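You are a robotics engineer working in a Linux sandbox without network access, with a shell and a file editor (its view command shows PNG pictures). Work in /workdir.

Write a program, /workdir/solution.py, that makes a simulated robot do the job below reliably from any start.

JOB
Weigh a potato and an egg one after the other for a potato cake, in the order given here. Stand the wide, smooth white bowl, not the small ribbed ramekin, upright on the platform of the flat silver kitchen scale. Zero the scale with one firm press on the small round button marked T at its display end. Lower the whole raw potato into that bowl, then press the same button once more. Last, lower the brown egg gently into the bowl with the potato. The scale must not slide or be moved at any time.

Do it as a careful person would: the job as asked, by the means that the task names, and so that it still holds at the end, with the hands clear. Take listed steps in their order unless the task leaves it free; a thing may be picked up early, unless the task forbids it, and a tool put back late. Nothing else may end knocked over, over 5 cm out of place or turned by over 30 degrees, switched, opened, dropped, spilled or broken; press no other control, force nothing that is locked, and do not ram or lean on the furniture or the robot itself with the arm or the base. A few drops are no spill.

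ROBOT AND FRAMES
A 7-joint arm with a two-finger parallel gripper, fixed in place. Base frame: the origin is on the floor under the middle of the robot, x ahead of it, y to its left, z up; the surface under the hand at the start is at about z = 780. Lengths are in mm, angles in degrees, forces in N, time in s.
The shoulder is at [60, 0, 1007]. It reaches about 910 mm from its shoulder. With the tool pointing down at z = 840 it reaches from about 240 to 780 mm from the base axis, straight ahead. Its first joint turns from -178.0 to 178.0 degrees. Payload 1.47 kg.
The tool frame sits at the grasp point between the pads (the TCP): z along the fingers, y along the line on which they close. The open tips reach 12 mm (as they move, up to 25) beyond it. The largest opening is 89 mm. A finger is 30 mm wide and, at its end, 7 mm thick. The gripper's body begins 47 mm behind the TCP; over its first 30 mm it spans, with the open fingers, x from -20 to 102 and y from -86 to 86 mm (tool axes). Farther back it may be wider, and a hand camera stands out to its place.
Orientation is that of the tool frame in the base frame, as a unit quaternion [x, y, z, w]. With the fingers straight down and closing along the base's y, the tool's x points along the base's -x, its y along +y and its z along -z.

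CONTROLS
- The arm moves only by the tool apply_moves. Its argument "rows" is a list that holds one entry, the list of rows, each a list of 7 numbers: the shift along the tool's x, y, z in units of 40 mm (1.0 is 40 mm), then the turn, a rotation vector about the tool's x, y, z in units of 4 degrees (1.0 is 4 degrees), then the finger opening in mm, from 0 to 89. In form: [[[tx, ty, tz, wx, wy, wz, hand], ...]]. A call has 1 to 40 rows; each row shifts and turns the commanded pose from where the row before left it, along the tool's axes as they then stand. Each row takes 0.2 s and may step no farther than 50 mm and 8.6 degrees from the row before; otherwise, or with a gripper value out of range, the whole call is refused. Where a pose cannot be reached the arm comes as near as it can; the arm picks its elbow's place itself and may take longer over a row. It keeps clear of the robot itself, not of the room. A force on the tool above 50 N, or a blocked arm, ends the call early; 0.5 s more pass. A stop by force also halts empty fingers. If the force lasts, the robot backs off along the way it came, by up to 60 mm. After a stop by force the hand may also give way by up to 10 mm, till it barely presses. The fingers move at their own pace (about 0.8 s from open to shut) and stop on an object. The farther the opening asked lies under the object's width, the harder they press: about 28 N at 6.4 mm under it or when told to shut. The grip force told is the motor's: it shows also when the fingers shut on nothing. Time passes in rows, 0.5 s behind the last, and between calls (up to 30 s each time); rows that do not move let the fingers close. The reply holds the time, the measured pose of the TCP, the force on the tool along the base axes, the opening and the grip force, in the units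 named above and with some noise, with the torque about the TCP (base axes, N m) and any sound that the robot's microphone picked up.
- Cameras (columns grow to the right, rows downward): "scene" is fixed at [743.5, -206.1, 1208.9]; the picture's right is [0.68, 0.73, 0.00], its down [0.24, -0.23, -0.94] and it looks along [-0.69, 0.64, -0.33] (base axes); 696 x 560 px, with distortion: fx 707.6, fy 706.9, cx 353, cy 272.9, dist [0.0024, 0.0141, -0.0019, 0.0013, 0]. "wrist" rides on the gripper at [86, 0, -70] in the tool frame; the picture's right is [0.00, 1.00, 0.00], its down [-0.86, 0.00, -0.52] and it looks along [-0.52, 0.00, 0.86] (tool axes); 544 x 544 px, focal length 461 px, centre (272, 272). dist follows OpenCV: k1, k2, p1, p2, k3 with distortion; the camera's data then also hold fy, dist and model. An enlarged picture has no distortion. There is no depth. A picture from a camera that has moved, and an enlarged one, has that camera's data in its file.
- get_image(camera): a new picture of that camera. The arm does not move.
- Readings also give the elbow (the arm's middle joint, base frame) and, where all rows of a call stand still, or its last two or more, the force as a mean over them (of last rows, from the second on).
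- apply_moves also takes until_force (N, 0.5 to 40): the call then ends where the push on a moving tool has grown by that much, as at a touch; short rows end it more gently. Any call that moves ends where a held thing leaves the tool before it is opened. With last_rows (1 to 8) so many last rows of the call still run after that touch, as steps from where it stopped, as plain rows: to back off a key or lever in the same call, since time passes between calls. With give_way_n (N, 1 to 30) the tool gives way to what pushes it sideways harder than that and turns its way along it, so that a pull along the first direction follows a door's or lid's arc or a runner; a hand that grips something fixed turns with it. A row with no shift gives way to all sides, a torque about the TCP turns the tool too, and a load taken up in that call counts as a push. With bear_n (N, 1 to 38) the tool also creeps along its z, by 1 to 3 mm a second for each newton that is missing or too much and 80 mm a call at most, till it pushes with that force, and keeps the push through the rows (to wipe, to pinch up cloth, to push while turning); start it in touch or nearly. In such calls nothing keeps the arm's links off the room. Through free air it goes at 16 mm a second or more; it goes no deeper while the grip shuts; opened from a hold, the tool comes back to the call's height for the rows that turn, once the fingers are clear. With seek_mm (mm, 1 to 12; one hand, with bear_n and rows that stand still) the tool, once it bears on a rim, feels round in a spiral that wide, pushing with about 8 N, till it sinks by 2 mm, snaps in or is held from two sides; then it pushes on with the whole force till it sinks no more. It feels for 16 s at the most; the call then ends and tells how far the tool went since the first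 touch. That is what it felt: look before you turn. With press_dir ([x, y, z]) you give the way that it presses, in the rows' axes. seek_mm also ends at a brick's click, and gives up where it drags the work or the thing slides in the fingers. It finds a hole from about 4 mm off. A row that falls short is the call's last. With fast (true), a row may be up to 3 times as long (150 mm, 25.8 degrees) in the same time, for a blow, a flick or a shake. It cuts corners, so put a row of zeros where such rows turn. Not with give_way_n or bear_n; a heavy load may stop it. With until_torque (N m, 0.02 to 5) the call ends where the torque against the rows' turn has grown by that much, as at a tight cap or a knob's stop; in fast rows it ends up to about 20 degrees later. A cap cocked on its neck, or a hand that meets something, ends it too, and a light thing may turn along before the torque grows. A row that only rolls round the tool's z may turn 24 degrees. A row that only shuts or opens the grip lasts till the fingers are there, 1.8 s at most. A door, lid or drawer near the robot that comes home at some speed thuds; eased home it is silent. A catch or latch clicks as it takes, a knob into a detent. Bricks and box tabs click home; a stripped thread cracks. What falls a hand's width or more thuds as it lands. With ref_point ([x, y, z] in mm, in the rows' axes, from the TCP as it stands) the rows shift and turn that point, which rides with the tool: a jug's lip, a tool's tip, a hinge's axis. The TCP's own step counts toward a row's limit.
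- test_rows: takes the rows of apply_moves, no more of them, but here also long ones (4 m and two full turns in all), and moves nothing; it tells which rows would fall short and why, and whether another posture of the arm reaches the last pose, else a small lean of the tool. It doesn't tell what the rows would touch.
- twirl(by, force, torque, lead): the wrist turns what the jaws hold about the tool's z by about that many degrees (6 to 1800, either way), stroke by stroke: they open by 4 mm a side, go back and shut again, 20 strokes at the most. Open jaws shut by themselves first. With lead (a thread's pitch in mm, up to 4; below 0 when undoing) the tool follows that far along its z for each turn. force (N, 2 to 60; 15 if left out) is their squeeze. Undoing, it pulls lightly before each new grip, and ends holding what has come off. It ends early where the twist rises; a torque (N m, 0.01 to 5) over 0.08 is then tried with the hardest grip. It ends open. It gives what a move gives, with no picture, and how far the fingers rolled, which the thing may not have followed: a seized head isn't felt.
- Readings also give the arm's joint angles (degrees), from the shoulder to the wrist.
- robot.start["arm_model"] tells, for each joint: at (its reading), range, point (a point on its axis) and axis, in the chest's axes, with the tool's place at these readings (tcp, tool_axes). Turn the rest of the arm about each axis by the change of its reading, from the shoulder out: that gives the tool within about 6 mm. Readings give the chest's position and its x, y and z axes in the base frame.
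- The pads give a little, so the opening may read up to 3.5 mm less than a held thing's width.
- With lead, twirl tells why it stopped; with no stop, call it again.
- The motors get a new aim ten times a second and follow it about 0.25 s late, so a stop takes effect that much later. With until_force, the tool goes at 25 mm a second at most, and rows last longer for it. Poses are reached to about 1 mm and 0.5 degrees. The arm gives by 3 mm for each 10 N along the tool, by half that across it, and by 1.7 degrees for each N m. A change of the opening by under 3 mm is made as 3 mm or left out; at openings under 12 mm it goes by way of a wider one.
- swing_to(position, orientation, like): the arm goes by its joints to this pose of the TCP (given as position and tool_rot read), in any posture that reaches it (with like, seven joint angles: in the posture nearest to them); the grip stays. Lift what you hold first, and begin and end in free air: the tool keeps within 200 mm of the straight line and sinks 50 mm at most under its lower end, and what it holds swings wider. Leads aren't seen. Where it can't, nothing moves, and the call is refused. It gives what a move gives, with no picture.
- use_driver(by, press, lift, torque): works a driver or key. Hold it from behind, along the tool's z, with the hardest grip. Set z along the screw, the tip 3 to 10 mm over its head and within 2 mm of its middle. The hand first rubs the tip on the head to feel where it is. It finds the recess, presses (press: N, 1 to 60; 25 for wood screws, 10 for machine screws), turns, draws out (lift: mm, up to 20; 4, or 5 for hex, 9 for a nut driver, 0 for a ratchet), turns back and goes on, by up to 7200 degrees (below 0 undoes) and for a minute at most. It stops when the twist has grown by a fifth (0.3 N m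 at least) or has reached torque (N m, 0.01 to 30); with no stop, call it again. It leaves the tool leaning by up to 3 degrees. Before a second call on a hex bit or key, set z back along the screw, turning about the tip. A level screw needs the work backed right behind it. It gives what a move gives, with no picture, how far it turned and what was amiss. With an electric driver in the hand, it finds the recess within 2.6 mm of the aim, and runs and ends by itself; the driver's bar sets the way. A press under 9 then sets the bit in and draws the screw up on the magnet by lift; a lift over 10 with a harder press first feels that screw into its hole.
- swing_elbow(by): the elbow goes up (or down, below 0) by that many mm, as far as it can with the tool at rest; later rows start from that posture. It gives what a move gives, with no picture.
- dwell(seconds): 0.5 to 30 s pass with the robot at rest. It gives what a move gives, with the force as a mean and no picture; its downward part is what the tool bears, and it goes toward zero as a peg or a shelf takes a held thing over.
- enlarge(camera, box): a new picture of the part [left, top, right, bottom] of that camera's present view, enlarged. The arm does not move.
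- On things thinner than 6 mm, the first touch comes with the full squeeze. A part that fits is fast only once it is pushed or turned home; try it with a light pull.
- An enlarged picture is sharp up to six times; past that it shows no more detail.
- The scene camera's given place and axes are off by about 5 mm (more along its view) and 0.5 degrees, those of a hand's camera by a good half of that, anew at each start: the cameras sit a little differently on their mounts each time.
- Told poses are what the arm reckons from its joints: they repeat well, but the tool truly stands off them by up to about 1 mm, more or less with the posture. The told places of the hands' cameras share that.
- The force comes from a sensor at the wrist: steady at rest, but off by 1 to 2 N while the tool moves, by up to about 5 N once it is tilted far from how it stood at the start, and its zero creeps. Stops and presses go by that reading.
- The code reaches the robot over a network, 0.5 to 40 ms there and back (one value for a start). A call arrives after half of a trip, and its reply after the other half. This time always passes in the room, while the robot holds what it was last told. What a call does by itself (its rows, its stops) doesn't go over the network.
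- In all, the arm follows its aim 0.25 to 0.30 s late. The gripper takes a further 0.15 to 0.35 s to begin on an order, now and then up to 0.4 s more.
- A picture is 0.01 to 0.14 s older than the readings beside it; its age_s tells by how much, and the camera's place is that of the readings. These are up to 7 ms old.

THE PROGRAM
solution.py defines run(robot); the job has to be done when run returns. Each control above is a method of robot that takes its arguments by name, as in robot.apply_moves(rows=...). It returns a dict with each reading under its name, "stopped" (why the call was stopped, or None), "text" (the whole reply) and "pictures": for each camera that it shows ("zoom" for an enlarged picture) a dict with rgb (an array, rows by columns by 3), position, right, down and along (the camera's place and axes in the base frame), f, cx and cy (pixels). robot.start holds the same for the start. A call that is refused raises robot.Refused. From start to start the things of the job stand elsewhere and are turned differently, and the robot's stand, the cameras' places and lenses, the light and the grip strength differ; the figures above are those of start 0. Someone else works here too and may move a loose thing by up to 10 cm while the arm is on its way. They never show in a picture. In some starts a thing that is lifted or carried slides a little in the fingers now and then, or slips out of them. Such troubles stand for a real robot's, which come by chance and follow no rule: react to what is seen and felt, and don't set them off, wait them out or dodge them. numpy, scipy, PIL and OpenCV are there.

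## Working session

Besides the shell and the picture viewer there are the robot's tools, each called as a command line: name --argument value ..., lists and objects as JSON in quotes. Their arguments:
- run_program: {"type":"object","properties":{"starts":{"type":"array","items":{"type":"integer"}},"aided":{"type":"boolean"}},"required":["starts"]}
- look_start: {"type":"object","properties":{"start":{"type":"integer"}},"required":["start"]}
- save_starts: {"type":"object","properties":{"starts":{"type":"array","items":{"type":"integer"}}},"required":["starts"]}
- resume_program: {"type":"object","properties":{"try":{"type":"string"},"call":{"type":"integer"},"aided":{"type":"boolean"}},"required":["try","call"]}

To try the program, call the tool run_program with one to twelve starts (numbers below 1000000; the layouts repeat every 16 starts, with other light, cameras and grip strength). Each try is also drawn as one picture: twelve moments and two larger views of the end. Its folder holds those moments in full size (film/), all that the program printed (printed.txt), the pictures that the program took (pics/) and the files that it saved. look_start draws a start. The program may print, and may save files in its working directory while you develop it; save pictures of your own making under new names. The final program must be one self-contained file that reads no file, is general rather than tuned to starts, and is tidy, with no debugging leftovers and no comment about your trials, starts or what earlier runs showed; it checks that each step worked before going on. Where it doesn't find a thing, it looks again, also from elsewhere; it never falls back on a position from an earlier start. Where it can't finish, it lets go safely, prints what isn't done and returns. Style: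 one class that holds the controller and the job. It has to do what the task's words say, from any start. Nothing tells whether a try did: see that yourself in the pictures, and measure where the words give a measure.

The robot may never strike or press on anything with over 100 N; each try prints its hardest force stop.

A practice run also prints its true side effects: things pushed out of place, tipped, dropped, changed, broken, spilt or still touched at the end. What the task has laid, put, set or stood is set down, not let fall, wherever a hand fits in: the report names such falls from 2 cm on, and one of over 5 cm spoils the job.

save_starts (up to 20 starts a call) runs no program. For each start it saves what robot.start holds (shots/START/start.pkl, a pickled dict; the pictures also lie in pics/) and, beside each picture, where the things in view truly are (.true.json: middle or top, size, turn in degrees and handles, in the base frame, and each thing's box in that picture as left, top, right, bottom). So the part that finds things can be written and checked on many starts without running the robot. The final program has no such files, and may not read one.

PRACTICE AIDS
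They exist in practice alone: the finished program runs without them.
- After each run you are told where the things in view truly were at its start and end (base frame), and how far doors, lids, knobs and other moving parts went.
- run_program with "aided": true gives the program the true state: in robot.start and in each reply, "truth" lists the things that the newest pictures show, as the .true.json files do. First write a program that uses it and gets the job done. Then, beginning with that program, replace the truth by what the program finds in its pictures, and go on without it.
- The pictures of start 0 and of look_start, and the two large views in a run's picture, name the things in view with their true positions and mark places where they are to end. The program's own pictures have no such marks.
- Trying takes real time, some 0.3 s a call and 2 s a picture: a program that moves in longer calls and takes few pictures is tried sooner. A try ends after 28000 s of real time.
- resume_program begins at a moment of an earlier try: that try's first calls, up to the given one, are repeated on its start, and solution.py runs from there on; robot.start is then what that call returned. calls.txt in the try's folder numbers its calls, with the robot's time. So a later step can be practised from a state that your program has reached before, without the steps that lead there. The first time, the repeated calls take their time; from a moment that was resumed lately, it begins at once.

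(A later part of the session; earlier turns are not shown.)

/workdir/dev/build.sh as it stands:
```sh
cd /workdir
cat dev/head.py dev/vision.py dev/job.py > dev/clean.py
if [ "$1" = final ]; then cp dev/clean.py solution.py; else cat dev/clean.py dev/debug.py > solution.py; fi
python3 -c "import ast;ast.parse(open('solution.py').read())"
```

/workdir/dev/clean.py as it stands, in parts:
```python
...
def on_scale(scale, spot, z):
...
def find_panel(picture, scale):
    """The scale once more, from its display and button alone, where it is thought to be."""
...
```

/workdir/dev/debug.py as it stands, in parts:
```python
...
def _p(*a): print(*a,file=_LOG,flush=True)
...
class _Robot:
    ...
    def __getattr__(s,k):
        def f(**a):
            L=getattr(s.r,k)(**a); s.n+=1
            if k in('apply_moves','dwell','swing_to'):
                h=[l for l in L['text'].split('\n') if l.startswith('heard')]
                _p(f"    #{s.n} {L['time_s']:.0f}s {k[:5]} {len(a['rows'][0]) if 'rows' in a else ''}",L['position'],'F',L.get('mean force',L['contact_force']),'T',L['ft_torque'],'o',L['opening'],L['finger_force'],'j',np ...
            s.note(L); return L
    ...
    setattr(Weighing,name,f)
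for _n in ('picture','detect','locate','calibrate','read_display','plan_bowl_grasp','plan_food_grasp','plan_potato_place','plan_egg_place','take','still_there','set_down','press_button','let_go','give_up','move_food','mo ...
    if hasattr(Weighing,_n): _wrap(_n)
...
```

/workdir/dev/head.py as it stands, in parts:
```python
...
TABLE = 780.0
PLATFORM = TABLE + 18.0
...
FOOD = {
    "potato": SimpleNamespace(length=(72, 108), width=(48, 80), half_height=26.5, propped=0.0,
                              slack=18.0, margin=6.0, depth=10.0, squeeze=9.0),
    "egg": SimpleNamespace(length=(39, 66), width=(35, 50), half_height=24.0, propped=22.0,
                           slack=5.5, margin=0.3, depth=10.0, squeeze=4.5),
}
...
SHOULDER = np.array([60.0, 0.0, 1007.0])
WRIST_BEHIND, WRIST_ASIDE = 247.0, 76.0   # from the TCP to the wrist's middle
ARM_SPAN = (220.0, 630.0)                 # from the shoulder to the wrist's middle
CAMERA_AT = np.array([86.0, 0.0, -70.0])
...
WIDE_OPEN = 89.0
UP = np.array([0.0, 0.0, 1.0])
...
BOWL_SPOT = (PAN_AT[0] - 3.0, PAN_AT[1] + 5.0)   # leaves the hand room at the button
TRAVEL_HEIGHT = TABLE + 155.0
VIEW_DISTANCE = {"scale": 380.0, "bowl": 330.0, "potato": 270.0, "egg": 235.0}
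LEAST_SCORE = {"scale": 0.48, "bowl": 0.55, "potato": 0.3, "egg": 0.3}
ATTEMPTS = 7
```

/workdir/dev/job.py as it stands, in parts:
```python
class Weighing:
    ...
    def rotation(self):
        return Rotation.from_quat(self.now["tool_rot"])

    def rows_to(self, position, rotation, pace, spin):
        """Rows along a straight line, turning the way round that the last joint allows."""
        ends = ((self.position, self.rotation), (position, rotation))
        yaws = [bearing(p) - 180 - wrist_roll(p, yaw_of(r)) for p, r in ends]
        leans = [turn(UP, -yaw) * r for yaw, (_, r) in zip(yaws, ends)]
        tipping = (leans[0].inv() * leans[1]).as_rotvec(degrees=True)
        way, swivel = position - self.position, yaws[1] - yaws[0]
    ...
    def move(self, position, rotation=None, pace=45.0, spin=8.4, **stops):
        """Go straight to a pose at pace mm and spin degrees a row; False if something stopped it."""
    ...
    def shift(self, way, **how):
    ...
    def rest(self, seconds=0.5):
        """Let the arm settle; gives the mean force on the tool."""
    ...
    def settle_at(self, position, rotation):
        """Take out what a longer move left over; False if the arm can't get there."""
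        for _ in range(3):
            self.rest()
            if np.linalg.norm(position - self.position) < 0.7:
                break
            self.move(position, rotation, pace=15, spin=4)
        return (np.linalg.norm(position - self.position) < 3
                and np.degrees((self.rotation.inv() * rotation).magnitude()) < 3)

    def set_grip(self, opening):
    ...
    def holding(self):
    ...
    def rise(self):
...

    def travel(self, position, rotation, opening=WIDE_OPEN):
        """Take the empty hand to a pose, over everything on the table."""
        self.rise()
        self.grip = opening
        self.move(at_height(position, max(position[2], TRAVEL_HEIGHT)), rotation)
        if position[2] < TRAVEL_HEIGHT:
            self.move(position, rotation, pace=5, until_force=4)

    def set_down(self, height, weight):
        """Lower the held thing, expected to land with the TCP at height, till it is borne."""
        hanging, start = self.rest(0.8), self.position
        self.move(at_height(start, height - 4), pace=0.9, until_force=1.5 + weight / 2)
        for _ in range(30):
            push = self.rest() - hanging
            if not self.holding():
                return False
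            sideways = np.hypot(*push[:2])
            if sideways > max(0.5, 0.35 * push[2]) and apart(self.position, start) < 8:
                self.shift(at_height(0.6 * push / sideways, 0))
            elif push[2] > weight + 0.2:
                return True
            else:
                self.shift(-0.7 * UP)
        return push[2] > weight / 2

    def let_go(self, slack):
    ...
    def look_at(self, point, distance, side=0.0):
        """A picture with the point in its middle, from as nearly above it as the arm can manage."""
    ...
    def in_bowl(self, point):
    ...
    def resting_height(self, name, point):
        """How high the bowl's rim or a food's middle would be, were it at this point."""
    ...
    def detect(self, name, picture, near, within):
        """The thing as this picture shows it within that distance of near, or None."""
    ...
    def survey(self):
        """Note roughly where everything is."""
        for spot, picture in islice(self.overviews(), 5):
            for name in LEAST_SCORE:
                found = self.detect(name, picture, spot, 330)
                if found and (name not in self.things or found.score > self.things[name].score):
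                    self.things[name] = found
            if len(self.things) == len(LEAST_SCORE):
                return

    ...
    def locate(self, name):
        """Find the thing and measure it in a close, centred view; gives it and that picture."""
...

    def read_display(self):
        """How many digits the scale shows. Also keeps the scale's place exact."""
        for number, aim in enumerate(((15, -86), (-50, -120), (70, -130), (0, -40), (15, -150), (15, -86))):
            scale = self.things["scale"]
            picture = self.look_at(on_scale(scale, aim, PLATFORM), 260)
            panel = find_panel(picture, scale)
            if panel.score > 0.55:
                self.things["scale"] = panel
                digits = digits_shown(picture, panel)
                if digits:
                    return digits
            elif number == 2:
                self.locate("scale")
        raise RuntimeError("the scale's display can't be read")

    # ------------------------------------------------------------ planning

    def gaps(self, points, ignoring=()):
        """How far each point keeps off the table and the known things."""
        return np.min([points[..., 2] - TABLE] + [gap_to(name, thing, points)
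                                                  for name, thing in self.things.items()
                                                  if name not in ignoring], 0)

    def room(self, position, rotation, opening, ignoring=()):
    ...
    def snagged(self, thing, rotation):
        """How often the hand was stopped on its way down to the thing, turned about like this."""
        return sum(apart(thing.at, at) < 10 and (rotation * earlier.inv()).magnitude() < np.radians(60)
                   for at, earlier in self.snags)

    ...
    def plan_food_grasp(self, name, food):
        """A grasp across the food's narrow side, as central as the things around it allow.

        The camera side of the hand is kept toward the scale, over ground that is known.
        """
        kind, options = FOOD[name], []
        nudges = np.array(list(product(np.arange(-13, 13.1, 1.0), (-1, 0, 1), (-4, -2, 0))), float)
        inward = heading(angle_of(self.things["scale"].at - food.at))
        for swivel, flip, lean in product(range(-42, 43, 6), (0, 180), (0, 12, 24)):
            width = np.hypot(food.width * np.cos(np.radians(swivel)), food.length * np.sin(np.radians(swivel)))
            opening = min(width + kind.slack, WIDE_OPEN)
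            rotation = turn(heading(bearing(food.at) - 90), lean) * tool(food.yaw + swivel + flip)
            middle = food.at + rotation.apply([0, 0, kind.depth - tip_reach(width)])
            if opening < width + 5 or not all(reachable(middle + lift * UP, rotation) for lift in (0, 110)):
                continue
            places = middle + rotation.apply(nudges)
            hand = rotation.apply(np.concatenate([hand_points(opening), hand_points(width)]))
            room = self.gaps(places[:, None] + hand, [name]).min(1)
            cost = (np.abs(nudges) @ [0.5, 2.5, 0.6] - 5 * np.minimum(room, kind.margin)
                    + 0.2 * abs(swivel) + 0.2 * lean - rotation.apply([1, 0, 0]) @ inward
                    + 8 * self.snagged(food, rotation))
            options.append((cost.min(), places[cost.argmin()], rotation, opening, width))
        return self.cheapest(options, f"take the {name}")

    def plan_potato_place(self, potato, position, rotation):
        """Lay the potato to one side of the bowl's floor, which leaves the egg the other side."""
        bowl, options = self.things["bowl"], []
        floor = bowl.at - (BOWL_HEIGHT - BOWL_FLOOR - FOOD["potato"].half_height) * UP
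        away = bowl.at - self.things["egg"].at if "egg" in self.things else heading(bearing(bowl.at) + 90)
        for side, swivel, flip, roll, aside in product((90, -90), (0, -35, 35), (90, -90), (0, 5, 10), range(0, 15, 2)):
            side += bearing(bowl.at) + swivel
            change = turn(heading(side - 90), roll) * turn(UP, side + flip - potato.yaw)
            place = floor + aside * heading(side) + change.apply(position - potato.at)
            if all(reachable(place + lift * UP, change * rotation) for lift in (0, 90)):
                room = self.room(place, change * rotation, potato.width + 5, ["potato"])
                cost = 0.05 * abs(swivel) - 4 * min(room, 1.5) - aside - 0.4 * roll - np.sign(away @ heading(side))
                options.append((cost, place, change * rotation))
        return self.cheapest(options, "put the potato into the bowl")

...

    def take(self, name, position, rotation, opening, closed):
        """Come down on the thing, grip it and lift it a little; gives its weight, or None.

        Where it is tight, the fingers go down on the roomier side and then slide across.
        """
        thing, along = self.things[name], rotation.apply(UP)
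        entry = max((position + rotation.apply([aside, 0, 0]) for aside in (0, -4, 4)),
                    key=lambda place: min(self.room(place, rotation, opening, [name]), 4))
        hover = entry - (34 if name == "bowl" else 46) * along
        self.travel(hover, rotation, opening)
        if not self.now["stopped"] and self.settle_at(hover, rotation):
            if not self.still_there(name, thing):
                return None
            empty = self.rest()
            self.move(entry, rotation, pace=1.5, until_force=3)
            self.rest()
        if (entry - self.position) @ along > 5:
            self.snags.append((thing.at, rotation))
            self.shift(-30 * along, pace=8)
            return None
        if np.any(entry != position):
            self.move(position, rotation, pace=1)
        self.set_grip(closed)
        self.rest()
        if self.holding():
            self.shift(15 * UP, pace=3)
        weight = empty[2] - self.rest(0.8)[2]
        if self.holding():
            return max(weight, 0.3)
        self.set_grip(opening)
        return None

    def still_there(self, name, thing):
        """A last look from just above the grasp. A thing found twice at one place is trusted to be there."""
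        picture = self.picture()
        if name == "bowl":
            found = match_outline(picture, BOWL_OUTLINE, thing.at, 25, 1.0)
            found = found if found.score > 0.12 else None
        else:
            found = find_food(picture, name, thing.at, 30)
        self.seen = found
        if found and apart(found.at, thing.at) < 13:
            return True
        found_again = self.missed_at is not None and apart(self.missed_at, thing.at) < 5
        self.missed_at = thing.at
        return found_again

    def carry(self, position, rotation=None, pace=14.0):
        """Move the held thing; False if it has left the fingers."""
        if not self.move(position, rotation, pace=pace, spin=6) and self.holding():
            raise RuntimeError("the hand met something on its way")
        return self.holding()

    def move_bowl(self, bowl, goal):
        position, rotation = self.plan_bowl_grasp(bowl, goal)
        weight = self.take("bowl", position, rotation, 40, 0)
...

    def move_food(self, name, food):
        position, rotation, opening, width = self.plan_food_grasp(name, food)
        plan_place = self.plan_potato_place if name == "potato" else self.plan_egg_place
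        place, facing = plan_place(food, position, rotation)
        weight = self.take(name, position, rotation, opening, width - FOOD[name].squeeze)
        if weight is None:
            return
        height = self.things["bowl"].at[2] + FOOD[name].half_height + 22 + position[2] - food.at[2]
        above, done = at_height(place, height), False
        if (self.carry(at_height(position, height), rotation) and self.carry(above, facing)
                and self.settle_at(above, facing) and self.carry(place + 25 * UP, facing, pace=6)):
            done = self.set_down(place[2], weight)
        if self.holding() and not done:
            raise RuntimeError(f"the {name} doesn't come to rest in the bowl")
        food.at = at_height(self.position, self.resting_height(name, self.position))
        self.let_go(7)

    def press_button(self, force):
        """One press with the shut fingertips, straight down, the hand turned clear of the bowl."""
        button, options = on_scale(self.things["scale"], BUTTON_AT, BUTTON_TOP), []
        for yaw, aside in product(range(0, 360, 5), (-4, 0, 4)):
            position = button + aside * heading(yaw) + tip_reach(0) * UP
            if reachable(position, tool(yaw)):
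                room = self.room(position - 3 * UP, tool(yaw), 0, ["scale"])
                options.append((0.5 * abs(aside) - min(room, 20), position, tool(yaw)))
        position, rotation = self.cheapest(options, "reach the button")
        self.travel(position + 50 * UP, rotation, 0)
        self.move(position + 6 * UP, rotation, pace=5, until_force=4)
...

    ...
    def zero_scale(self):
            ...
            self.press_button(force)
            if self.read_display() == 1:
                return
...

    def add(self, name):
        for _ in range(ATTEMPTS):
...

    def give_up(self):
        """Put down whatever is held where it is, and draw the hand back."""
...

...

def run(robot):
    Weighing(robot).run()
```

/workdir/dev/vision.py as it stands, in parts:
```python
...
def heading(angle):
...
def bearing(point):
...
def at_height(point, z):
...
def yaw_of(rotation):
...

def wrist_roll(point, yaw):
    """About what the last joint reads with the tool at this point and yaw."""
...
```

View /tmp/m0.png

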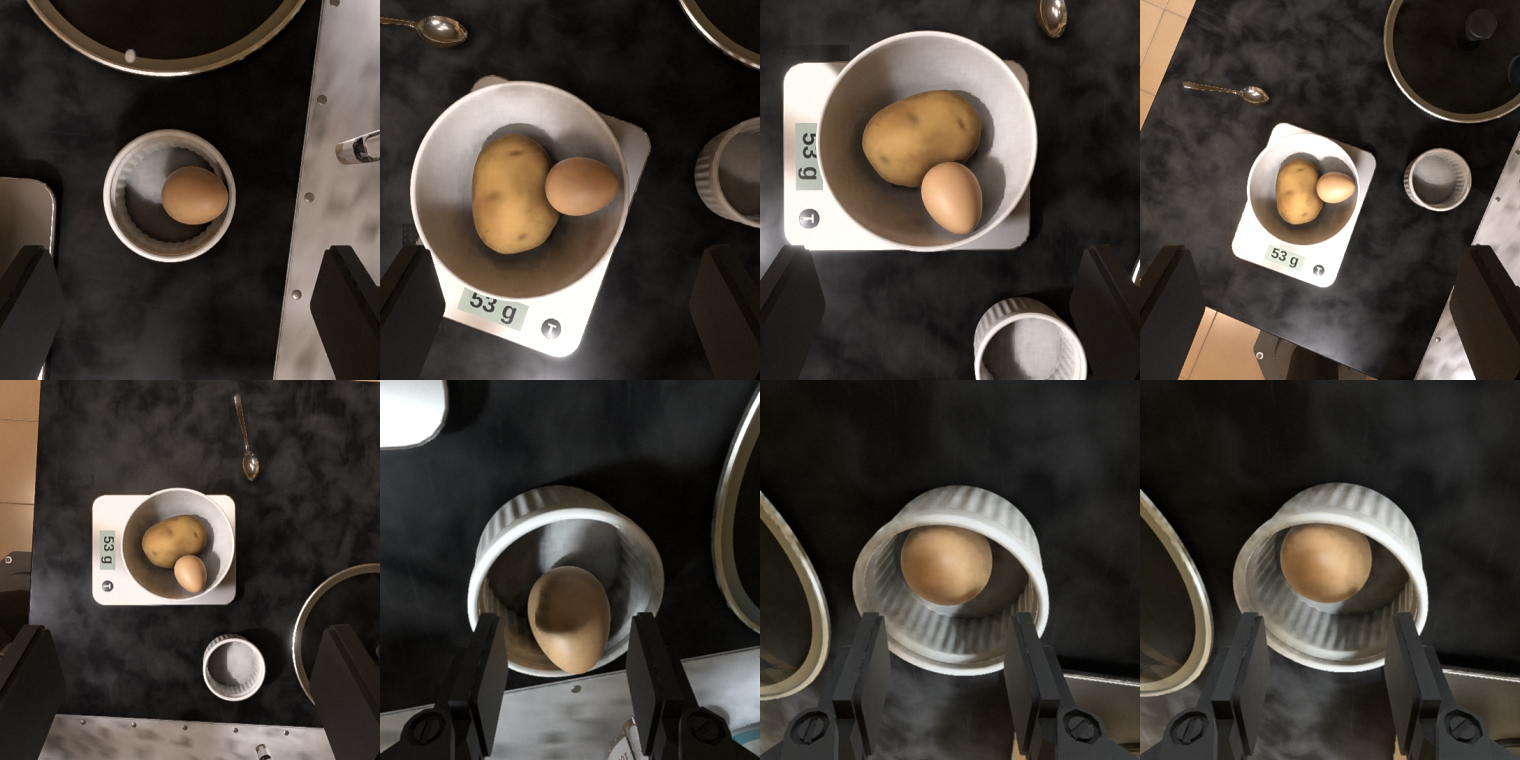

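```bash
cd /workdir; grep -v '^    pic\|^> ' runs/008_start7/log.txt | sed 's/ j \[[^]]*\]//' | cut -c1-150 | awk '/still_there/{p=1} p{print} /let_go/{exit}' | head -60; for s in 8 9; do grep 'TRUE serv\|< locate\|< still' runs/008_start$s/log.txt | head -6 | cut -c1-130; done; for f in runs/00[78]_*/log.txt; do echo $f $(awk '/< take/{p=1} /< let_go/{p=0; printf "| "} p&&/#/{match($0,/ o [0-9.]+ [0-9.]+/); s=substr($0,RSTART+3,RLENGTH-3); split(s,a," "); if (a[1]-last>0.9||last-a[1]>0.9) printf "%s/%s ",a[1],a[2]; last=a[1]}' $f); done | cut -c1-200
```

```text
< still_there  True {at=[544.3, 239.2, 847.0] yaw=0.00 score=0.31} off [0.2, 0.8, 0.0] cpu 0.0
    #39 53s dwell  [487.6, 178.8, 877.2] F [0.26, 0.09, -0.16] T [-0.01, 0.04, 0.01] o 40.0 0.1 j  
    #40 58s apply 23 [494.7, 185.5, 844.1] F [0.0, 0.1, -0.3] T [-0.01, 0.0, 0.01] o 40.0 0.1 
    #41 59s dwell  [494.7, 185.5, 844.2] F [0.15, 0.07, -0.22] T [-0.01, 0.05, 0.01] o 40.0 0.0 j  
    #42 61s apply 1 [494.9, 185.3, 844.1] F [-0.04, -0.46, -0.1] T [-0.01, -0.04, -0.07] o 12.4 24.8 
      TRUE serving dish [546.0, 239.0, 814.0] -140.0 0
    #43 62s dwell  [494.9, 185.4, 844.2] F [-0.05, -1.27, -0.08] T [0.04, -0.01, -0.06] o 12.4 24.9 j  
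    #44 63s apply 5 [495.0, 185.8, 859.7] F [0.2, 0.5, -2.8] T [-0.21, 0.19, 0.02] o 12.0 25.1 
      TRUE serving dish [545.0, 240.0, 827.0] -140.0 2
    #45 65s dwell  [494.4, 185.8, 859.1] F [0.25, -0.06, -3.2] T [-0.17, 0.19, 0.01] o 12.0 24.6 j  
< take  3.04  cpu 0.1
    #46 66s apply 4 [494.8, 185.5, 890.9] F [0.5, 0.0, -3.2] T [-0.19, 0.24, 0.01] o 12.0 25.0 
      TRUE serving dish [545.0, 239.0, 859.0] -140.0 2
    #47 74s apply 38 [201.7, 424.0, 890.7] F [0.3, 0.0, -3.2] T [-0.16, 0.21, 0.01] o 5.2 23.7 
      TRUE serving dish [251.0, 478.0, 849.0] -140.0 2
    #48 75s dwell  [201.8, 423.6, 890.5] F [0.22, -0.05, -3.26] T [-0.17, 0.21, 0.01] o 5.2 23.9 j  
    #49 76s apply 1 [203.1, 423.8, 890.0] F [0.4, 0.0, -3.2] T [-0.19, 0.22, 0.01] o 5.2 24.6 
      TRUE serving dish [253.0, 477.0, 848.0] -141.0 3
    #50 77s dwell  [203.0, 423.7, 889.9] F [0.09, -0.07, -3.31] T [-0.15, 0.16, 0.0] o 5.2 24.2 j  
    #51 78s dwell  [203.0, 423.8, 890.0] F [0.1, -0.07, -3.29] T [-0.16, 0.17, 0.0] o 5.2 24.0 j  
    #52 84s apply 35 [202.0, 423.2, 873.6] F [0.5, 0.0, -1.8] T [-0.08, 0.14, 0.0] o 5.2 23.8 STOP stopped in row 23: the force on the tool changed by
      TRUE serving dish [252.0, 477.0, 833.0] -141.0 1
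    #53 84s dwell  [202.0, 423.3, 873.7] F [0.38, -0.37, -1.88] T [-0.09, 0.13, -0.02] o 5.2 24.4 j  
      TRUE serving dish [252.0, 477.0, 833.0] -141.0 2
    #54 85s apply 1 [201.9, 423.3, 873.5] F [0.0, -0.3, -1.2] T [-0.03, 0.07, -0.01] o 5.2 23.9 
      TRUE serving dish [252.0, 477.0, 833.0] -141.0 1
    #55 86s dwell  [201.9, 423.2, 873.4] F [0.19, -0.34, -1.07] T [0.0, 0.08, 0.01] o 5.2 23.6 j  
    #56 87s apply 1 [201.9, 423.2, 873.3] F [0.2, -0.6, -0.5] T [0.02, 0.09, 0.01] o 5.2 24.2 
    #57 88s dwell  [201.9, 423.1, 873.2] F [-0.03, -0.52, -0.52] T [0.02, 0.05, 0.01] o 5.2 24.4 j  
    #58 89s apply 1 [202.9, 423.7, 872.1] F [-0.8, -0.4, -0.2] T [0.05, 0.01, 0.03] o 5.2 24.2 
      TRUE serving dish [253.0, 478.0, 832.0] -141.0 1
    #59 90s dwell  [202.9, 423.6, 872.1] F [-0.69, -0.27, -0.26] T [0.09, 0.01, 0.05] o 5.2 23.8 j  
    #60 91s apply 1 [202.6, 423.5, 870.9] F [-0.5, -0.3, 0.0] T [0.05, 0.05, 0.04] o 5.2 23.6 
      TRUE serving dish [253.0, 478.0, 832.0] -141.0 0
    #61 92s dwell  [202.6, 423.5, 871.0] F [-0.62, -0.68, -0.14] T [0.04, 0.05, 0.02] o 5.2 24.7 j  
    #62 92s apply 1 [202.6, 423.5, 871.0] F [-0.6, -0.8, -0.3] T [0.04, 0.04, 0.02] o 5.2 24.2 
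    #63 93s dwell  [202.6, 423.5, 871.0] F [-0.56, -0.68, -0.31] T [0.03, 0.04, 0.01] o 5.2 24.0 j  
    #64 94s apply 1 [202.6, 423.7, 870.9] F [-0.3, -1.5, 2.8] T [0.03, 0.07, 0.02] o 5.2 24.1 
    #65 95s dwell  [202.6, 423.7, 870.9] F [-0.42, -1.21, 2.87] T [0.07, 0.07, 0.01] o 5.2 24.1 j  
< set_down  True  cpu 0.1
    #66 97s apply 1 [202.6, 423.5, 871.2] F [-0.04, -0.28, -0.17] T [0.03, 0.0, 0.01] o 28.8 0.1 
      TRUE serving dish [253.0, 477.0, 832.0] -141.0 0
    #67 98s dwell  [202.5, 423.4, 871.1] F [0.04, -0.19, 0.07] T [0.03, 0.01, 0.01] o 28.8 0.0 j  
    #68 100s apply 8 [194.5, 414.5, 907.4] F [0.0, -0.1, 0.1] T [0.02, 0.01, 0.0] o 28.8 0.1 
    #69 101s apply 2 [194.7, 414.5, 934.4] F [0.2, 0.0, 0.2] T [0.01, 0.03, 0.0] o 28.8 0.0 
< let_go  None  cpu 0.0
< locate  ({at=[232.6, 480.9, 798.0] yaw=322.50 score=0.94}, <pic>) err [0.6, 0.9] dz 9 dyaw -0.5 cpu 0.2
< locate  ({at=[234.1, 480.0, 798.0] yaw=322.50 score=0.96}, <pic>) err [2.1, 0.0] dz 9 dyaw -0.5 cpu 0.2
< locate  ({at=[483.2, 241.5, 847.0] yaw=0.00 score=0.91}, <pic>) err [2.2, 1.5] dz 33 dyaw -55.0 cpu 0.1
      TRUE serving dish [403.0, 226.0, 814.0] -126.0 0
      TRUE serving dish [403.0, 226.0, 814.0] -126.0 1
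< still_there  False {at=[459.7, 215.7, 847.0] yaw=0.00 score=0.19} off [-23.4, -25.8, 0.0] cpu 0.0
< locate  ({at=[261.3, 472.4, 798.0] yaw=315.00 score=0.97}, <pic>) err [0.3, -1.6] dz 9 dyaw 0.0 cpu 0.2
< locate  ({at=[262.6, 472.2, 798.0] yaw=314.25 score=0.93}, <pic>) err [1.6, -1.8] dz 9 dyaw -0.8 cpu 0.2
< locate  ({at=[422.8, 333.7, 847.0] yaw=0.00 score=0.90}, <pic>) err [0.8, 0.7] dz 33 dyaw 42.0 cpu 0.1
      TRUE serving dish [487.0, 325.0, 814.0] -43.0 0
< still_there  False  cpu 0.0
< locate  ({at=[262.3, 472.4, 798.0] yaw=314.25 score=0.94}, <pic>) err [1.3, -1.6] dz 9 dyaw -0.8 cpu 0.2
runs/007_start0/log.txt 12.0/27.6 35.6/0.1 | 66.0/16.5 73.2/0.1 | 41.6/13.0 48.4/0.1 |
runs/007_start2/log.txt 12.1/27.9 36.3/0.2 | 65.9/18.4 73.3/0.0 | 47.6/0.1 88.9/0.1 47.2/0.1 88.5/0.0 46.8/0.1 88.9/0.0 48.0/0.0 88.9/0.0 47.2/0.0 88.9/0.1 47.2/0.1 88.5/0.1 47.6/0.2
runs/007_start4/log.txt 20.0/22.5 11.3/22.6 34.5/0.1 | 66.1/12.9 72.5/0.1 | 41.2/10.7 48.1/0.0 |
runs/008_start1/log.txt 12.5/25.0 36.0/0.0 | 66.1/22.1 73.1/0.1 | 48.4/0.0 88.4/0.0 46.4/0.0 88.7/0.1 46.7/0.1 41.2/9.7 48.4/0.1 |
runs/008_start2/log.txt 12.1/27.6 36.3/0.0 | 65.9/27.3 72.9/0.1 | 41.3/16.9 48.0/0.0 |
runs/008_start3/log.txt 12.9/28.3 37.1/0.1 | 72.8/22.3 79.9/0.0 | 41.1/16.3 47.9/0.1 |
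runs/008_start5/log.txt 12.0/28.1 36.5/0.1 | 66.0/16.3 73.2/0.0 | 41.3/10.7 48.0/0.1 |
runs/008_start6/log.txt 12.0/27.5 35.2/0.0 | 66.0/16.5 73.1/0.0 | 41.2/14.0 48.1/0.0 |
runs/008_start7/log.txt 12.0/25.0 5.2/23.7 28.8/0.1 | 66.0/21.6 73.2/0.0 | 88.8/0.0 47.2/0.1 88.8/0.0 47.2/0.0 88.4/0.1 46.8/0.1 88.8/0.2 47.2/0.0 88.4/0.2 46.8/0.1 88.4/0.1 47.2/0.0
runs/008_start8/log.txt 39.9/0.1 88.4/0.0 39.9/0.1 11.5/28.3 35.3/0.0 | 65.9/11.1 72.5/0.1 | 41.2/16.0 48.1/0.0 |
runs/008_start9/log.txt 39.7/0.0 88.8/0.0 40.0/0.0 12.5/27.6 36.8/0.1 | 65.9/10.8 72.3/0.0 | 41.6/10.7 48.3/0.1 |
```

```bash
cd /workdir; python3 - <<'E'
j=open('dev/job.py').read()
def rep(a,b,new):
    global j
    i=j.index(a); k=j.index(b,i)
    j=j[:i]+new+j[k:]
def sub(a,b):
    global j
    assert a in j,a
    j=j.replace(a,b)
sub('''        return Rotation.from_quat(self.now["tool_rot"])

''','''        return Rotation.from_quat(self.now["tool_rot"])

    @property
    def elbow_twist(self):
        """How far the elbow has wandered out of the upright plane through shoulder and wrist."""
        return abs(self.now["joint angles"][2])

''')
sub('''        return (np.linalg.norm(position - self.position) < 3
                and np.degrees((self.rotation.inv() * rotation).magnitude()) < 3)''','''        return np.linalg.norm(position - self.position) < 3 and angle_between(self.rotation, rotation) < 3''')
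sub('''(rotation * earlier.inv()).magnitude() < np.radians(60)''','''angle_between(rotation, earlier) < 60''')
rep("    def travel(","    def set_down",'''    def swing_round(self, position, rotation):
        """Turn the empty hand by the joints, high over the table, and bring the elbow back on top."""
        here, there = (at_height(SHOULDER + 450 * heading(bearing(point)), SWING_HEIGHT)
                       for point in (self.position, position))
        upright = np.array([bearing(there), -10, 0, 120, 0, 60, wrist_roll(there, yaw_of(rotation))])
        self.move(here)
        try:
            self.now = self.robot.swing_to(position=there.tolist(), orientation=rotation.as_quat().tolist(),
                                           like=upright.tolist())
        except self.robot.Refused:
            self.move(there, rotation)

    def travel(self, position, rotation, opening=WIDE_OPEN):
        """Take the empty hand to a pose, over everything on the table."""
        self.rise()
        self.grip = opening
        if self.elbow_twist > 40 or angle_between(self.rotation, rotation) > 60:
            self.swing_round(position, rotation)
        self.move(at_height(position, max(position[2], TRAVEL_HEIGHT)), rotation)
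        if position[2] < TRAVEL_HEIGHT:
            self.move(position, rotation, pace=5, until_force=4)

''')
sub("for lift in (0, 110)):","for lift in (0, 100)):")
rep("    def take(","    def still_there",'''    def take(self, name, position, rotation, opening, closed):
        """Come down on the thing, grip it and lift it a little; gives its weight, or None.

        Where it is tight, the fingertips pass the narrowest place on its roomier side.
        """
        thing, along = self.things[name], rotation.apply(UP)
        entry = max((position + rotation.apply([*aside, -16]) for aside in product((0, -5, 5), (0, -1.5, 1.5))),
                    key=lambda place: min(self.room(place, rotation, opening, [name]), 5))
        hover = entry - (18 if name == "bowl" else 30) * along
        self.travel(hover, rotation, opening)
        if not self.now["stopped"] and self.settle_at(hover, rotation):
            if not self.still_there(name, thing):
                return None
            empty = self.rest()
            if self.move(entry, rotation, pace=1.5, until_force=3):
                self.move(position, rotation, pace=1.5, until_force=3)
            self.rest()
        if (position - self.position) @ along > 5:
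            self.snags.append((thing.at, rotation))
            self.shift(-30 * along, pace=8)
            return None
        self.set_grip(closed)
        self.rest()
        if self.holding():
            self.shift(15 * UP, pace=3)
        weight = empty[2] - self.rest(0.8)[2]
        if self.holding():
            return max(weight, 0.3)
        self.set_grip(opening)
        return None

''')
sub('''            raise RuntimeError("the hand met something on its way")
        return self.holding()
''','''            raise RuntimeError("the hand met something on its way")
        if self.elbow_twist > 25:
            self.now = self.robot.swing_elbow(by=300)
        return self.holding()
''')
sub('''                cost = 0.05 * abs(swivel) - 4 * min(room, 1.5) - aside - 0.4 * roll - np.sign(away @ heading(side))
''','''                cost = (0.05 * abs(swivel) + 0.3 * change.magnitude() - 4 * min(room, 1.5)
                        - aside - 0.4 * roll - np.sign(away @ heading(side)))
''')
rep("    def move_food(","    def press_button",'''    def move_food(self, name, food):
        """Take the food to the bowl and lower it in; False if the fingers never had it."""
        position, rotation, opening, width = self.plan_food_grasp(name, food)
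        plan_place = self.plan_potato_place if name == "potato" else self.plan_egg_place
        place, facing = plan_place(food, position, rotation)
        weight = self.take(name, position, rotation, opening, width - FOOD[name].squeeze)
        if weight is None:
            return False
        height = self.things["bowl"].at[2] + FOOD[name].half_height + 22 + position[2] - food.at[2]
        above, borne = at_height(place, height), False
        if (self.carry(at_height(position, height), rotation) and self.carry(above, facing)
                and self.settle_at(above, facing) and self.carry(place + 25 * UP, facing, pace=6)):
            borne = self.set_down(place[2], weight)
        if self.holding() and not borne:
            raise RuntimeError(f"the {name} doesn't come to rest in the bowl")
        food.at = at_height(self.position, self.resting_height(name, self.position))
        food.yaw += yaw_of(self.rotation) - yaw_of(rotation)
        self.let_go(7)
        return True

''')
rep("    def add(","    def give_up",'''    def weighed(self, name):
        """Whether the zeroed scale shows a weight again, and the food isn't seen beside the bowl."""
        bowl, picture = self.locate("bowl")
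        food = self.detect(name, picture, bowl.at, 160)
        if food:
            self.things[name] = food
        return (food is None or self.in_bowl(food.at)) and self.read_display() > 1

    def add(self, name):
        for _ in range(ATTEMPTS):
            food, _ = self.locate(name)
            if (self.in_bowl(food.at) or self.move_food(name, food)) and self.weighed(name):
                return
        raise RuntimeError(f"the {name} isn't in the bowl")

''')
open('dev/job.py','w').write(j)
v=open('dev/vision.py').read()
v=v.replace('''def wrist_roll(''','''def angle_between(a, b):
    return np.degrees((a.inv() * b).magnitude())


def wrist_roll(''')
open('dev/vision.py','w').write(v)
h=open('dev/head.py').read()
h=h.replace("(220.0, 630.0)","(220.0, 638.0)").replace("TRAVEL_HEIGHT = TABLE + 155.0\n","TRAVEL_HEIGHT = TABLE + 155.0\nSWING_HEIGHT = TABLE + 300.0\n")
open('dev/head.py','w').write(h)
d=open('dev/debug.py').read()
d=d.replace("('apply_moves','dwell','swing_to')","('apply_moves','dwell','swing_to','swing_elbow')").replace("{k[:5]}","{k[:7]}").replace("'move_bowl'):","'move_bowl','weighed'):")
open('dev/debug.py','w').write(d)
E
bash dev/build.sh
cat >> dev/sum.py <<'E'
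    import numpy as np
    t=open(f).read()
    J=np.array([eval(m) for m in re.findall(r' j (\[[^\]]*\])',t)])
    o=[];p=0;last=0
    for l in L:
        if l.startswith('< take') and 'None' not in l: p=1
        if l.startswith('> let_go'): p=0; o.append('|')
        m=re.search(r' o ([\d.]+) ([\d.]+)',l)
        if p and m and abs(float(m[1])-last)>.9: o.append(m[1]+'/'+m[2][:-2]); last=float(m[1])
    print('      j1',J[:,0].min(),J[:,0].max(),'j2',J[:,1].min(),J[:,1].max(),'j3',J[:,2].min(),J[:,2].max(),'j7',abs(J[:,6]).max(),' grip',*o)
E
```

```text
(no output)
```

run_program --starts '[1,7,10,11,12,13,14,15]' --aided true

```text
start 1: the program ran to its end; ended at 358 s after 244 calls; force stops 0; side effects: none; picture: runs/010_start1/film.png
truly, at the start (base frame, mm): serving dish middle [336.0, 334.0, 814.0], turned 163.0 degrees; kitchen scale pan top [274.0, 557.0, 798.0], turned -45.0 degrees; kitchen scale tare button middle [240.0, 445.0, 799.0], slid to -0.0 (shut 0.0, open 2.0); potato middle [-16.0, 648.0, 806.0], turned 61.0 degrees; egg middle [488.0, 533.0, 813.0], turned -53.0 degrees; kitchen scale middle [262.0, 544.0, 789.0], turned -45.0 degrees
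truly, at the end (base frame, mm): serving dish middle [278.0, 563.0, 832.0], turned 164.0 degrees; kitchen scale tare button middle [240.0, 445.0, 799.0], slid to -0.0 (shut 0.0, open 2.0); potato middle [270.0, 565.0, 833.0], turned 75.0 degrees; egg middle [320.0, 552.0, 854.0], turned -38.0 degrees; kitchen scale middle [262.0, 544.0, 789.0], turned -45.0 degrees; ramekin middle [474.0, 543.0, 803.0], turned -44.0 degrees; teaspoon middle [226.0, 792.0, 787.0], turned -33.0 degrees
truly, parts that move: kitchen scale tare button slides from 0 (shut) to 2 (open) mm: -0 at the start, -0 to -0 on the way, -0 at the end
Done: the potato and the egg are weighed and lie in the bowl on the scale.

start 7: the program ran to its end; ended at 361 s after 231 calls; force stops 0; side effects: none; picture: runs/010_start7/film.png
truly, at the start (base frame, mm): serving dish middle [545.0, 239.0, 814.0], turned -140.0 degrees; kitchen scale pan top [253.0, 470.0, 798.0], turned -27.0 degrees; kitchen scale tare button middle [254.0, 352.0, 799.0], slid to -0.0 (shut 0.0, open 2.0); potato middle [67.0, 549.0, 806.0], turned 173.0 degrees; egg middle [523.0, 498.0, 813.0], turned -53.0 degrees; kitchen scale middle [244.0, 454.0, 789.0], turned -27.0 degrees
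truly, at the end (base frame, mm): serving dish middle [253.0, 478.0, 832.0], turned -140.0 degrees; kitchen scale tare button middle [254.0, 352.0, 799.0], slid to -0.0 (shut 0.0, open 2.0); potato middle [245.0, 480.0, 833.0], turned -106.0 degrees; egg middle [290.0, 457.0, 856.0], turned -56.0 degrees; kitchen scale middle [244.0, 454.0, 789.0], turned -27.0 degrees; ramekin middle [509.0, 509.0, 803.0], turned -45.0 degrees
truly, parts that move: kitchen scale tare button slides from 0 (shut) to 2 (open) mm: -0 at the start, -0 to -0 on the way, -0 at the end
Done: the potato and the egg are weighed and lie in the bowl on the scale.

start 10: the program ran to its end; ended at 408 s after 276 calls; force stops 0; side effects: none; picture: runs/010_start10/film.png
truly, at the start (base frame, mm): serving dish middle [485.0, 144.0, 814.0], turned 13.0 degrees; kitchen scale pan top [242.0, 358.0, 798.0], turned -16.0 degrees; kitchen scale tare button middle [267.0, 243.0, 799.0], slid to -0.0 (shut 0.0, open 2.0); potato middle [138.0, 559.0, 806.0], turned -11.0 degrees; egg middle [488.0, 392.0, 813.0], turned -53.0 degrees; kitchen scale middle [237.0, 341.0, 789.0], turned -16.0 degrees; ramekin middle [474.0, 403.0, 803.0], turned -45.0 degrees; teaspoon middle [226.0, 651.0, 787.0], turned -33.0 degrees
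truly, at the end (base frame, mm): serving dish middle [242.0, 364.0, 832.0], turned 13.0 degrees; kitchen scale tare button middle [267.0, 243.0, 799.0], slid to -0.0 (shut 0.0, open 2.0); potato middle [234.0, 368.0, 833.0], turned 69.0 degrees; egg middle [282.0, 347.0, 852.0], turned -47.0 degrees; kitchen scale middle [237.0, 341.0, 789.0], turned -16.0 degrees; ramekin middle [474.0, 404.0, 803.0], turned -45.0 degrees
truly, parts that move: kitchen scale tare button slides from 0 (shut) to 2 (open) mm: -0 at the start, -0 to -0 on the way, -0 at the end; salt spout flap turns from 0 (shut) to 55 (open) degrees: -0 at the start, -0 to -0 on the way, -0 at the end
Done: the potato and the egg are weighed and lie in the bowl on the scale.

start 11: the program ran to its end; ended at 391 s after 246 calls; force stops 0; side effects: none; picture: runs/010_start11/film.png
truly, at the start (base frame, mm): serving dish middle [510.0, 76.0, 814.0], turned -73.0 degrees; kitchen scale pan top [310.0, 451.0, 798.0], turned -45.0 degrees; kitchen scale tare button middle [275.0, 339.0, 799.0], slid to -0.0 (shut 0.0, open 2.0); potato middle [126.0, 515.0, 806.0], turned -44.0 degrees; egg middle [523.0, 427.0, 813.0], turned -53.0 degrees; kitchen scale middle [297.0, 438.0, 789.0], turned -45.0 degrees; ramekin middle [509.0, 438.0, 803.0], turned -45.0 degrees; measuring jug middle [692.0, 362.0, 833.0], turned -20.0 degrees
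truly, at the end (base frame, mm): serving dish middle [312.0, 457.0, 832.0], turned -73.0 degrees; kitchen scale tare button middle [275.0, 339.0, 799.0], slid to -0.0 (shut 0.0, open 2.0); potato middle [305.0, 460.0, 832.0], turned 67.0 degrees; egg middle [349.0, 434.0, 853.0], turned -53.0 degrees; kitchen scale middle [297.0, 438.0, 789.0], turned -45.0 degrees; ramekin middle [509.0, 438.0, 803.0], turned -45.0 degrees; teaspoon middle [262.0, 686.0, 787.0], turned -33.0 degrees
truly, parts that move: kitchen scale tare button slides from 0 (shut) to 2 (open) mm: -0 at the start, -0 to -0 on the way, -0 at the end; salt spout flap turns from 0 (shut) to 55 (open) degrees: -0 at the start, -0 to -0 on the way, -0 at the end
Done: the potato and the egg are weighed and lie in the bowl on the scale.

start 12: the program ran to its end; ended at 382 s after 265 calls; force stops 0; side effects: none; picture: runs/010_start12/film.png
truly, at the start (base frame, mm): serving dish middle [501.0, 229.0, 814.0], turned 138.0 degrees; kitchen scale pan top [239.0, 522.0, 798.0], turned -45.0 degrees; kitchen scale tare button middle [204.0, 409.0, 799.0], slid to -0.0 (shut 0.0, open 2.0); potato middle [61.0, 651.0, 806.0], turned 21.0 degrees; egg middle [452.0, 498.0, 813.0], turned -53.0 degrees; kitchen scale middle [226.0, 509.0, 789.0], turned -45.0 degrees; measuring jug middle [622.0, 433.0, 833.0], turned -20.0 degrees; ramekin middle [438.0, 509.0, 803.0], turned -45.0 degrees; small glass bowl middle [744.0, 364.0, 801.0], turned -45.0 degrees; tub lid middle [743.0, 468.0, 832.0], turned -59.0 degrees; butter wrapper middle [806.0, 296.0, 811.0], its own corners [[784.0, 303.0, 810.0], [801.0, 274.0, 811.0], [829.0, 290.0, 811.0], [812.0, 319.0, 810.0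]], 100% lying open
truly, at the end (base frame, mm): serving dish middle [241.0, 527.0, 832.0], turned 141.0 degrees; kitchen scale tare button middle [204.0, 409.0, 799.0], slid to -0.0 (shut 0.0, open 2.0); potato middle [235.0, 528.0, 833.0], turned 79.0 degrees; egg middle [283.0, 517.0, 854.0], turned -35.0 degrees; kitchen scale middle [226.0, 509.0, 789.0], turned -45.0 degrees; ramekin middle [438.0, 509.0, 803.0], turned -45.0 degrees; teaspoon middle [191.0, 757.0, 787.0], turned -33.0 degrees
truly, parts that move: kitchen scale tare button slides from 0 (shut) to 2 (open) mm: -0 at the start, -0 to -0 on the way, -0 at the end
Done: the potato and the egg are weighed and lie in the bowl on the scale.

start 13: the program ran to its end; ended at 386 s after 282 calls; force stops 0; side effects: none; picture: runs/010_start13/film.png
truly, at the start (base frame, mm): serving dish middle [534.0, 188.0, 814.0], turned -165.0 degrees; kitchen scale pan top [274.0, 487.0, 798.0], turned -45.0 degrees; kitchen scale tare button middle [240.0, 374.0, 799.0], slid to -0.0 (shut 0.0, open 2.0); potato middle [39.0, 553.0, 806.0], turned -143.0 degrees; egg middle [487.0, 463.0, 813.0], turned -53.0 degrees; kitchen scale middle [261.0, 474.0, 789.0], turned -45.0 degrees
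truly, at the end (base frame, mm): serving dish middle [275.0, 492.0, 832.0], turned -166.0 degrees; kitchen scale tare button middle [240.0, 374.0, 799.0], slid to -0.0 (shut 0.0, open 2.0); potato middle [266.0, 496.0, 833.0], turned -109.0 degrees; egg middle [312.0, 470.0, 855.0], turned -55.0 degrees; kitchen scale middle [261.0, 474.0, 789.0], turned -45.0 degrees; teaspoon middle [226.0, 721.0, 787.0], turned -33.0 degrees; ramekin middle [474.0, 474.0, 803.0], turned -45.0 degrees
truly, parts that move: kitchen scale tare button slides from 0 (shut) to 2 (open) mm: -0 at the start, -0 to -0 on the way, -0 at the end; salt spout flap turns from 0 (shut) to 55 (open) degrees: -0 at the start, -0 to -0 on the way, -0 at the end
Done: the potato and the egg are weighed and lie in the bowl on the scale.

start 14: the program ran to its end; ended at 424 s after 282 calls; force stops 0; side effects: none; picture: runs/010_start14/film.png
truly, at the start (base frame, mm): serving dish middle [413.0, 221.0, 814.0], turned 176.0 degrees; kitchen scale pan top [180.0, 427.0, 798.0], turned -5.0 degrees; kitchen scale tare button middle [226.0, 319.0, 799.0], slid to -0.0 (shut 0.0, open 2.0); potato middle [70.0, 646.0, 806.0], turned -54.0 degrees; egg middle [452.0, 427.0, 813.0], turned -53.0 degrees; kitchen scale middle [179.0, 409.0, 789.0], turned -5.0 degrees
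truly, at the end (base frame, mm): serving dish middle [182.0, 433.0, 832.0], turned 175.0 degrees; kitchen scale tare button middle [226.0, 319.0, 799.0], slid to -0.0 (shut 0.0, open 2.0); potato middle [176.0, 434.0, 832.0], turned 79.0 degrees; egg middle [223.0, 420.0, 855.0], turned -38.0 degrees; kitchen scale middle [179.0, 409.0, 789.0], turned -5.0 degrees; ramekin middle [438.0, 438.0, 803.0], turned -45.0 degrees; teaspoon middle [191.0, 686.0, 787.0], turned -33.0 degrees
truly, parts that move: kitchen scale tare button slides from 0 (shut) to 2 (open) mm: -0 at the start, -0 to -0 on the way, -0 at the end; salt spout flap turns from 0 (shut) to 55 (open) degrees: -0 at the start, -0 to -0 on the way, -0 at the end
Done: the potato and the egg are weighed and lie in the bowl on the scale.

start 15: the program ran to its end; ended at 337 s after 230 calls; force stops 0; side effects: none; picture: runs/010_start15/film.png
truly, at the start (base frame, mm): serving dish middle [631.0, 173.0, 814.0], turned 135.0 degrees; kitchen scale pan top [315.0, 468.0, 798.0], turned -53.0 degrees; kitchen scale tare button middle [264.0, 362.0, 799.0], slid to -0.0 (shut 0.0, open 2.0); potato middle [184.0, 564.0, 806.0], turned 32.0 degrees; egg middle [523.0, 427.0, 813.0], turned -53.0 degrees; kitchen scale middle [300.0, 458.0, 789.0], turned -53.0 degrees; ramekin middle [509.0, 439.0, 803.0], turned -45.0 degrees
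truly, at the end (base frame, mm): serving dish middle [318.0, 476.0, 832.0], turned 135.0 degrees; kitchen scale pan top [315.0, 468.0, 798.0], turned -53.0 degrees; kitchen scale tare button middle [264.0, 362.0, 799.0], slid to -0.0 (shut 0.0, open 2.0); potato middle [311.0, 479.0, 833.0], turned 67.0 degrees; egg middle [356.0, 456.0, 853.0], turned -47.0 degrees; kitchen scale middle [300.0, 458.0, 789.0], turned -53.0 degrees; ramekin middle [509.0, 439.0, 803.0], turned -45.0 degrees; teaspoon middle [261.0, 686.0, 787.0], turned -33.0 degrees
truly, parts that move: kitchen scale tare button slides from 0 (shut) to 2 (open) mm: -0 at the start, -0 to -0 on the way, -0 at the end; salt spout flap turns from 0 (shut) to 55 (open) degrees: -0 at the start, -0 to -0 on the way, -0 at the end
Done: the potato and the egg are weighed and lie in the bowl on the scale.
```

```bash
cd /workdir; python3 dev/sum.py 010
```

```text
010_start1 |bowl take:3.38 set:T d3 <click> PRESS d1 |potato take:1.54 set:T d3 <click> PRESS d1 |egg take:0.52 set:T d2
      j1 10 139 j2 -41 52 j3 -29 40 j7 142  grip 12.8/24 | 66.1/21 | 41.2/8 |
010_start7 |bowl take:3.42 set:T d3 <click> PRESS d1 |potato take:1.56 set:T d3 <click> PRESS d1 |egg take:0.30 set:T d2
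      j1 23 92 j2 -32 51 j3 -16 40 j7 146  grip 12.0/24 | 66.0/21 | 41.2/14 |
010_start10 |bowl take:3.56 set:T d3 <click> PRESS d1 |potato take:1.28 set:T d3 <click> PRESS d1 |egg take:0.33 set:T d2
      j1 18 97 j2 -52 30 j3 -15 42 j7 148  grip 13.0/28 | 65.9/22 | 41.0/12 |
010_start11 |bowl take:3.22 set:T d3 <click> PRESS d1 miss miss |potato take:1.60 set:T d3 <click> PRESS d1 |egg take:0.56 set:T d2
      j1 6 99 j2 -35 39 j3 -17 57 j7 148  grip 11.6/27 | 66.0/22 | 41.2/14 |
010_start12 |bowl take:3.57 set:T d3 <click> PRESS d1 miss miss miss |potato take:1.49 set:T d3 <click> PRESS d1 |egg take:0.70 set:T d2
      j1 6 94 j2 -35 45 j3 -24 38 j7 148  grip 11.5/20 | 65.9/11 | 41.2/12 |
010_start13 |bowl take:3.16 set:T d3 <click> PRESS d1 |potato take:1.73 set:T d3 <click> PRESS d1 |egg take:0.82 set:T d2
      j1 22 174 j2 -40 39 j3 -41 38 j7 144  grip 11.6/27 | 66.1/17 | 41.2/11 |
010_start14 |bowl take:3.25 set:T d3 <click> PRESS d1 |potato take:1.72 set:T d3 <click> PRESS d1 |egg take:0.59 set:T d2
      j1 16 103 j2 -44 44 j3 -26 43 j7 150  grip 12.8/28 | 66.0/24 | 41.1/16 |
010_start15 |bowl take:3.37 set:T d3 <click> PRESS d1 |potato take:1.78 set:T d2 <click> PRESS d1 |egg take:0.63 set:T d2
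      j1 14 83 j2 -33 39 j3 -18 38 j7 144  grip 12.8/28 | 66.1/27 | 41.6/22 |
```

```bash
cd /workdir; ls runs | tail -9; grep -v '^    pic\|dwell' runs/010_start13/log.txt | sed 's/F \[.*\] o / o /' | cut -c1-140 | grep -B4 -A3 'j \[1[5-7][0-9],' | head -40; for s in 11 12; do grep '< detect potato' runs/010_start$s/log.txt | cut -c1-160; echo; done
```

```text
009_start7
010_start1
010_start10
010_start11
010_start12
010_start13
010_start14
010_start15
010_start7
< detect bowl None  cpu 0.0
    #41 53s apply_m 6 [310.9, 351.6, 1166.8]  o 88.7 0.1 j [42, -32, 9, 125, 8, 55, -6] 
< detect bowl None  cpu 0.0
    #44 55s apply_m 2 [321.4, 366.1, 1081.1]  o 88.7 0.0 j [42, -29, 11, 137, 10, 40, -7] 
    #45 61s apply_m 12 [-184.2, 372.8, 1079.4]  o 88.7 0.0 j [174, -40, -40, 135, -40, 50, 30] 
    #46 61s apply_m 2 [-184.3, 372.9, 1080.2]  o 88.7 0.0 j [174, -40, -40, 135, -40, 50, 30] 
< detect bowl None  cpu 0.0
    #49 63s apply_m 1 [-186.6, 376.2, 1080.3]  o 88.7 0.0 j [174, -39, -41, 135, -40, 50, 30] 
    #50 67s swing_t  [484.9, 149.8, 1079.9]  o 88.7 0.1 j [34, -29, -13, 137, -11, 40, 8] 
    #51 68s apply_m 2 [467.6, 142.9, 1165.4]  o 88.7 0.2 j [34, -32, -11, 125, -9, 55, 7] 
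< detect bowl {at=[534.9, 188.1, 847.0] yaw=0.00 score=0.91} err [0.9, 0.1] dz 33 dyaw -15.0 cpu 0.0
< detect potato None  cpu 0.2
< detect potato None  cpu 0.2
< detect potato None  cpu 0.3
< detect potato None  cpu 0.3
< detect potato {at=[127.4, 513.2, 806.5] yaw=129.38 length=96.26 width=70.56 score=0.72} err [1.4, -1.8] dz 0 dyaw -6.6 cpu 1.1
< detect potato {at=[127.9, 513.5, 806.5] yaw=128.81 length=94.29 width=67.15 score=0.72} err [1.9, -1.5] dz 0 dyaw -7.2 cpu 1.3
< detect potato {at=[305.4, 461.8, 832.5] yaw=59.98 length=94.44 width=66.89 score=0.62} err [0.4, 1.8] dz -0 dyaw -7.0 cpu 1.0

< detect potato None  cpu 0.2
< detect potato None  cpu 0.2
< detect potato None  cpu 0.2
< detect potato None  cpu 0.3
< detect potato None  cpu 0.2
< detect potato None  cpu 0.2
< detect potato {at=[58.5, 651.0, 806.5] yaw=-161.68 length=100.59 width=72.32 score=0.75} err [-2.5, -0.0] dz 0 dyaw -2.7 cpu 1.1
< detect potato {at=[61.2, 651.7, 806.5] yaw=-165.10 length=95.64 width=69.16 score=0.71} err [0.2, 0.7] dz 0 dyaw -6.1 cpu 1.3
< detect potato {at=[232.9, 530.5, 832.5] yaw=71.26 length=95.20 width=65.97 score=0.62} err [-2.1, 1.5] dz -0 dyaw -6.7 cpu 0.9
```

```bash
cd /workdir; python3 - <<'E'
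j=open('dev/job.py').read()
def rep(a,b,new):
    global j
    i=j.index(a); k=j.index(b,i)
    j=j[:i]+new+j[k:]
def sub(a,b):
    global j
    assert a in j,a
    j=j.replace(a,b)
sub("            if len(self.things) == len(LEAST_SCORE):\n","            if all(name in self.things for name in LEAST_SCORE):\n")
rep("    def read_display(","    # ------------------------------------------------------------ planning",'''    def readings(self):
        """How many digits the scale shows, seen from one place after another. Keeps its place exact."""
        for number, aim in enumerate(((15, -86), (-50, -120), (70, -130), (0, -40), (15, -150), (15, -86))):
            scale = self.things["scale"]
            picture = self.look_at(on_scale(scale, aim, PLATFORM), 260)
            panel = find_panel(picture, scale)
            if panel.score > 0.55:
                self.things["scale"] = panel
                digits = digits_shown(picture, panel)
                if digits:
                    yield digits
            elif number == 2:
                self.locate("scale")
        raise RuntimeError("the scale's display can't be read")

    def shows_zero(self):
        return any(digits == 1 for digits in islice(self.readings(), 2))

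    def shows_weight(self):
        return any(digits > 1 for digits in islice(self.readings(), 2))

''')
j=j.replace("self.read_display() > 1","self.shows_weight()").replace("self.read_display() == 1","self.shows_zero()")
sub('''        if not self.move(position, rotation, pace=pace, spin=6) and self.holding():
            raise RuntimeError("the hand met something on its way")
''','''        if not self.move(position, rotation, pace=pace, spin=6):
            self.rest(1.0)
            if self.holding():
                raise RuntimeError("the hand met something on its way")
''')
open('dev/job.py','w').write(j)
d=open('dev/debug.py').read()
d=d.replace("'read_display',","'shows_zero','shows_weight',")
d=d.replace("def run(robot):","""_ds=digits_shown
def digits_shown(p,s):
    r=_ds(p,s); _p('< read_display ',r); return r
def run(robot):""")
open('dev/debug.py','w').write(d)
E
bash dev/build.sh
```

```text
(no output)
```

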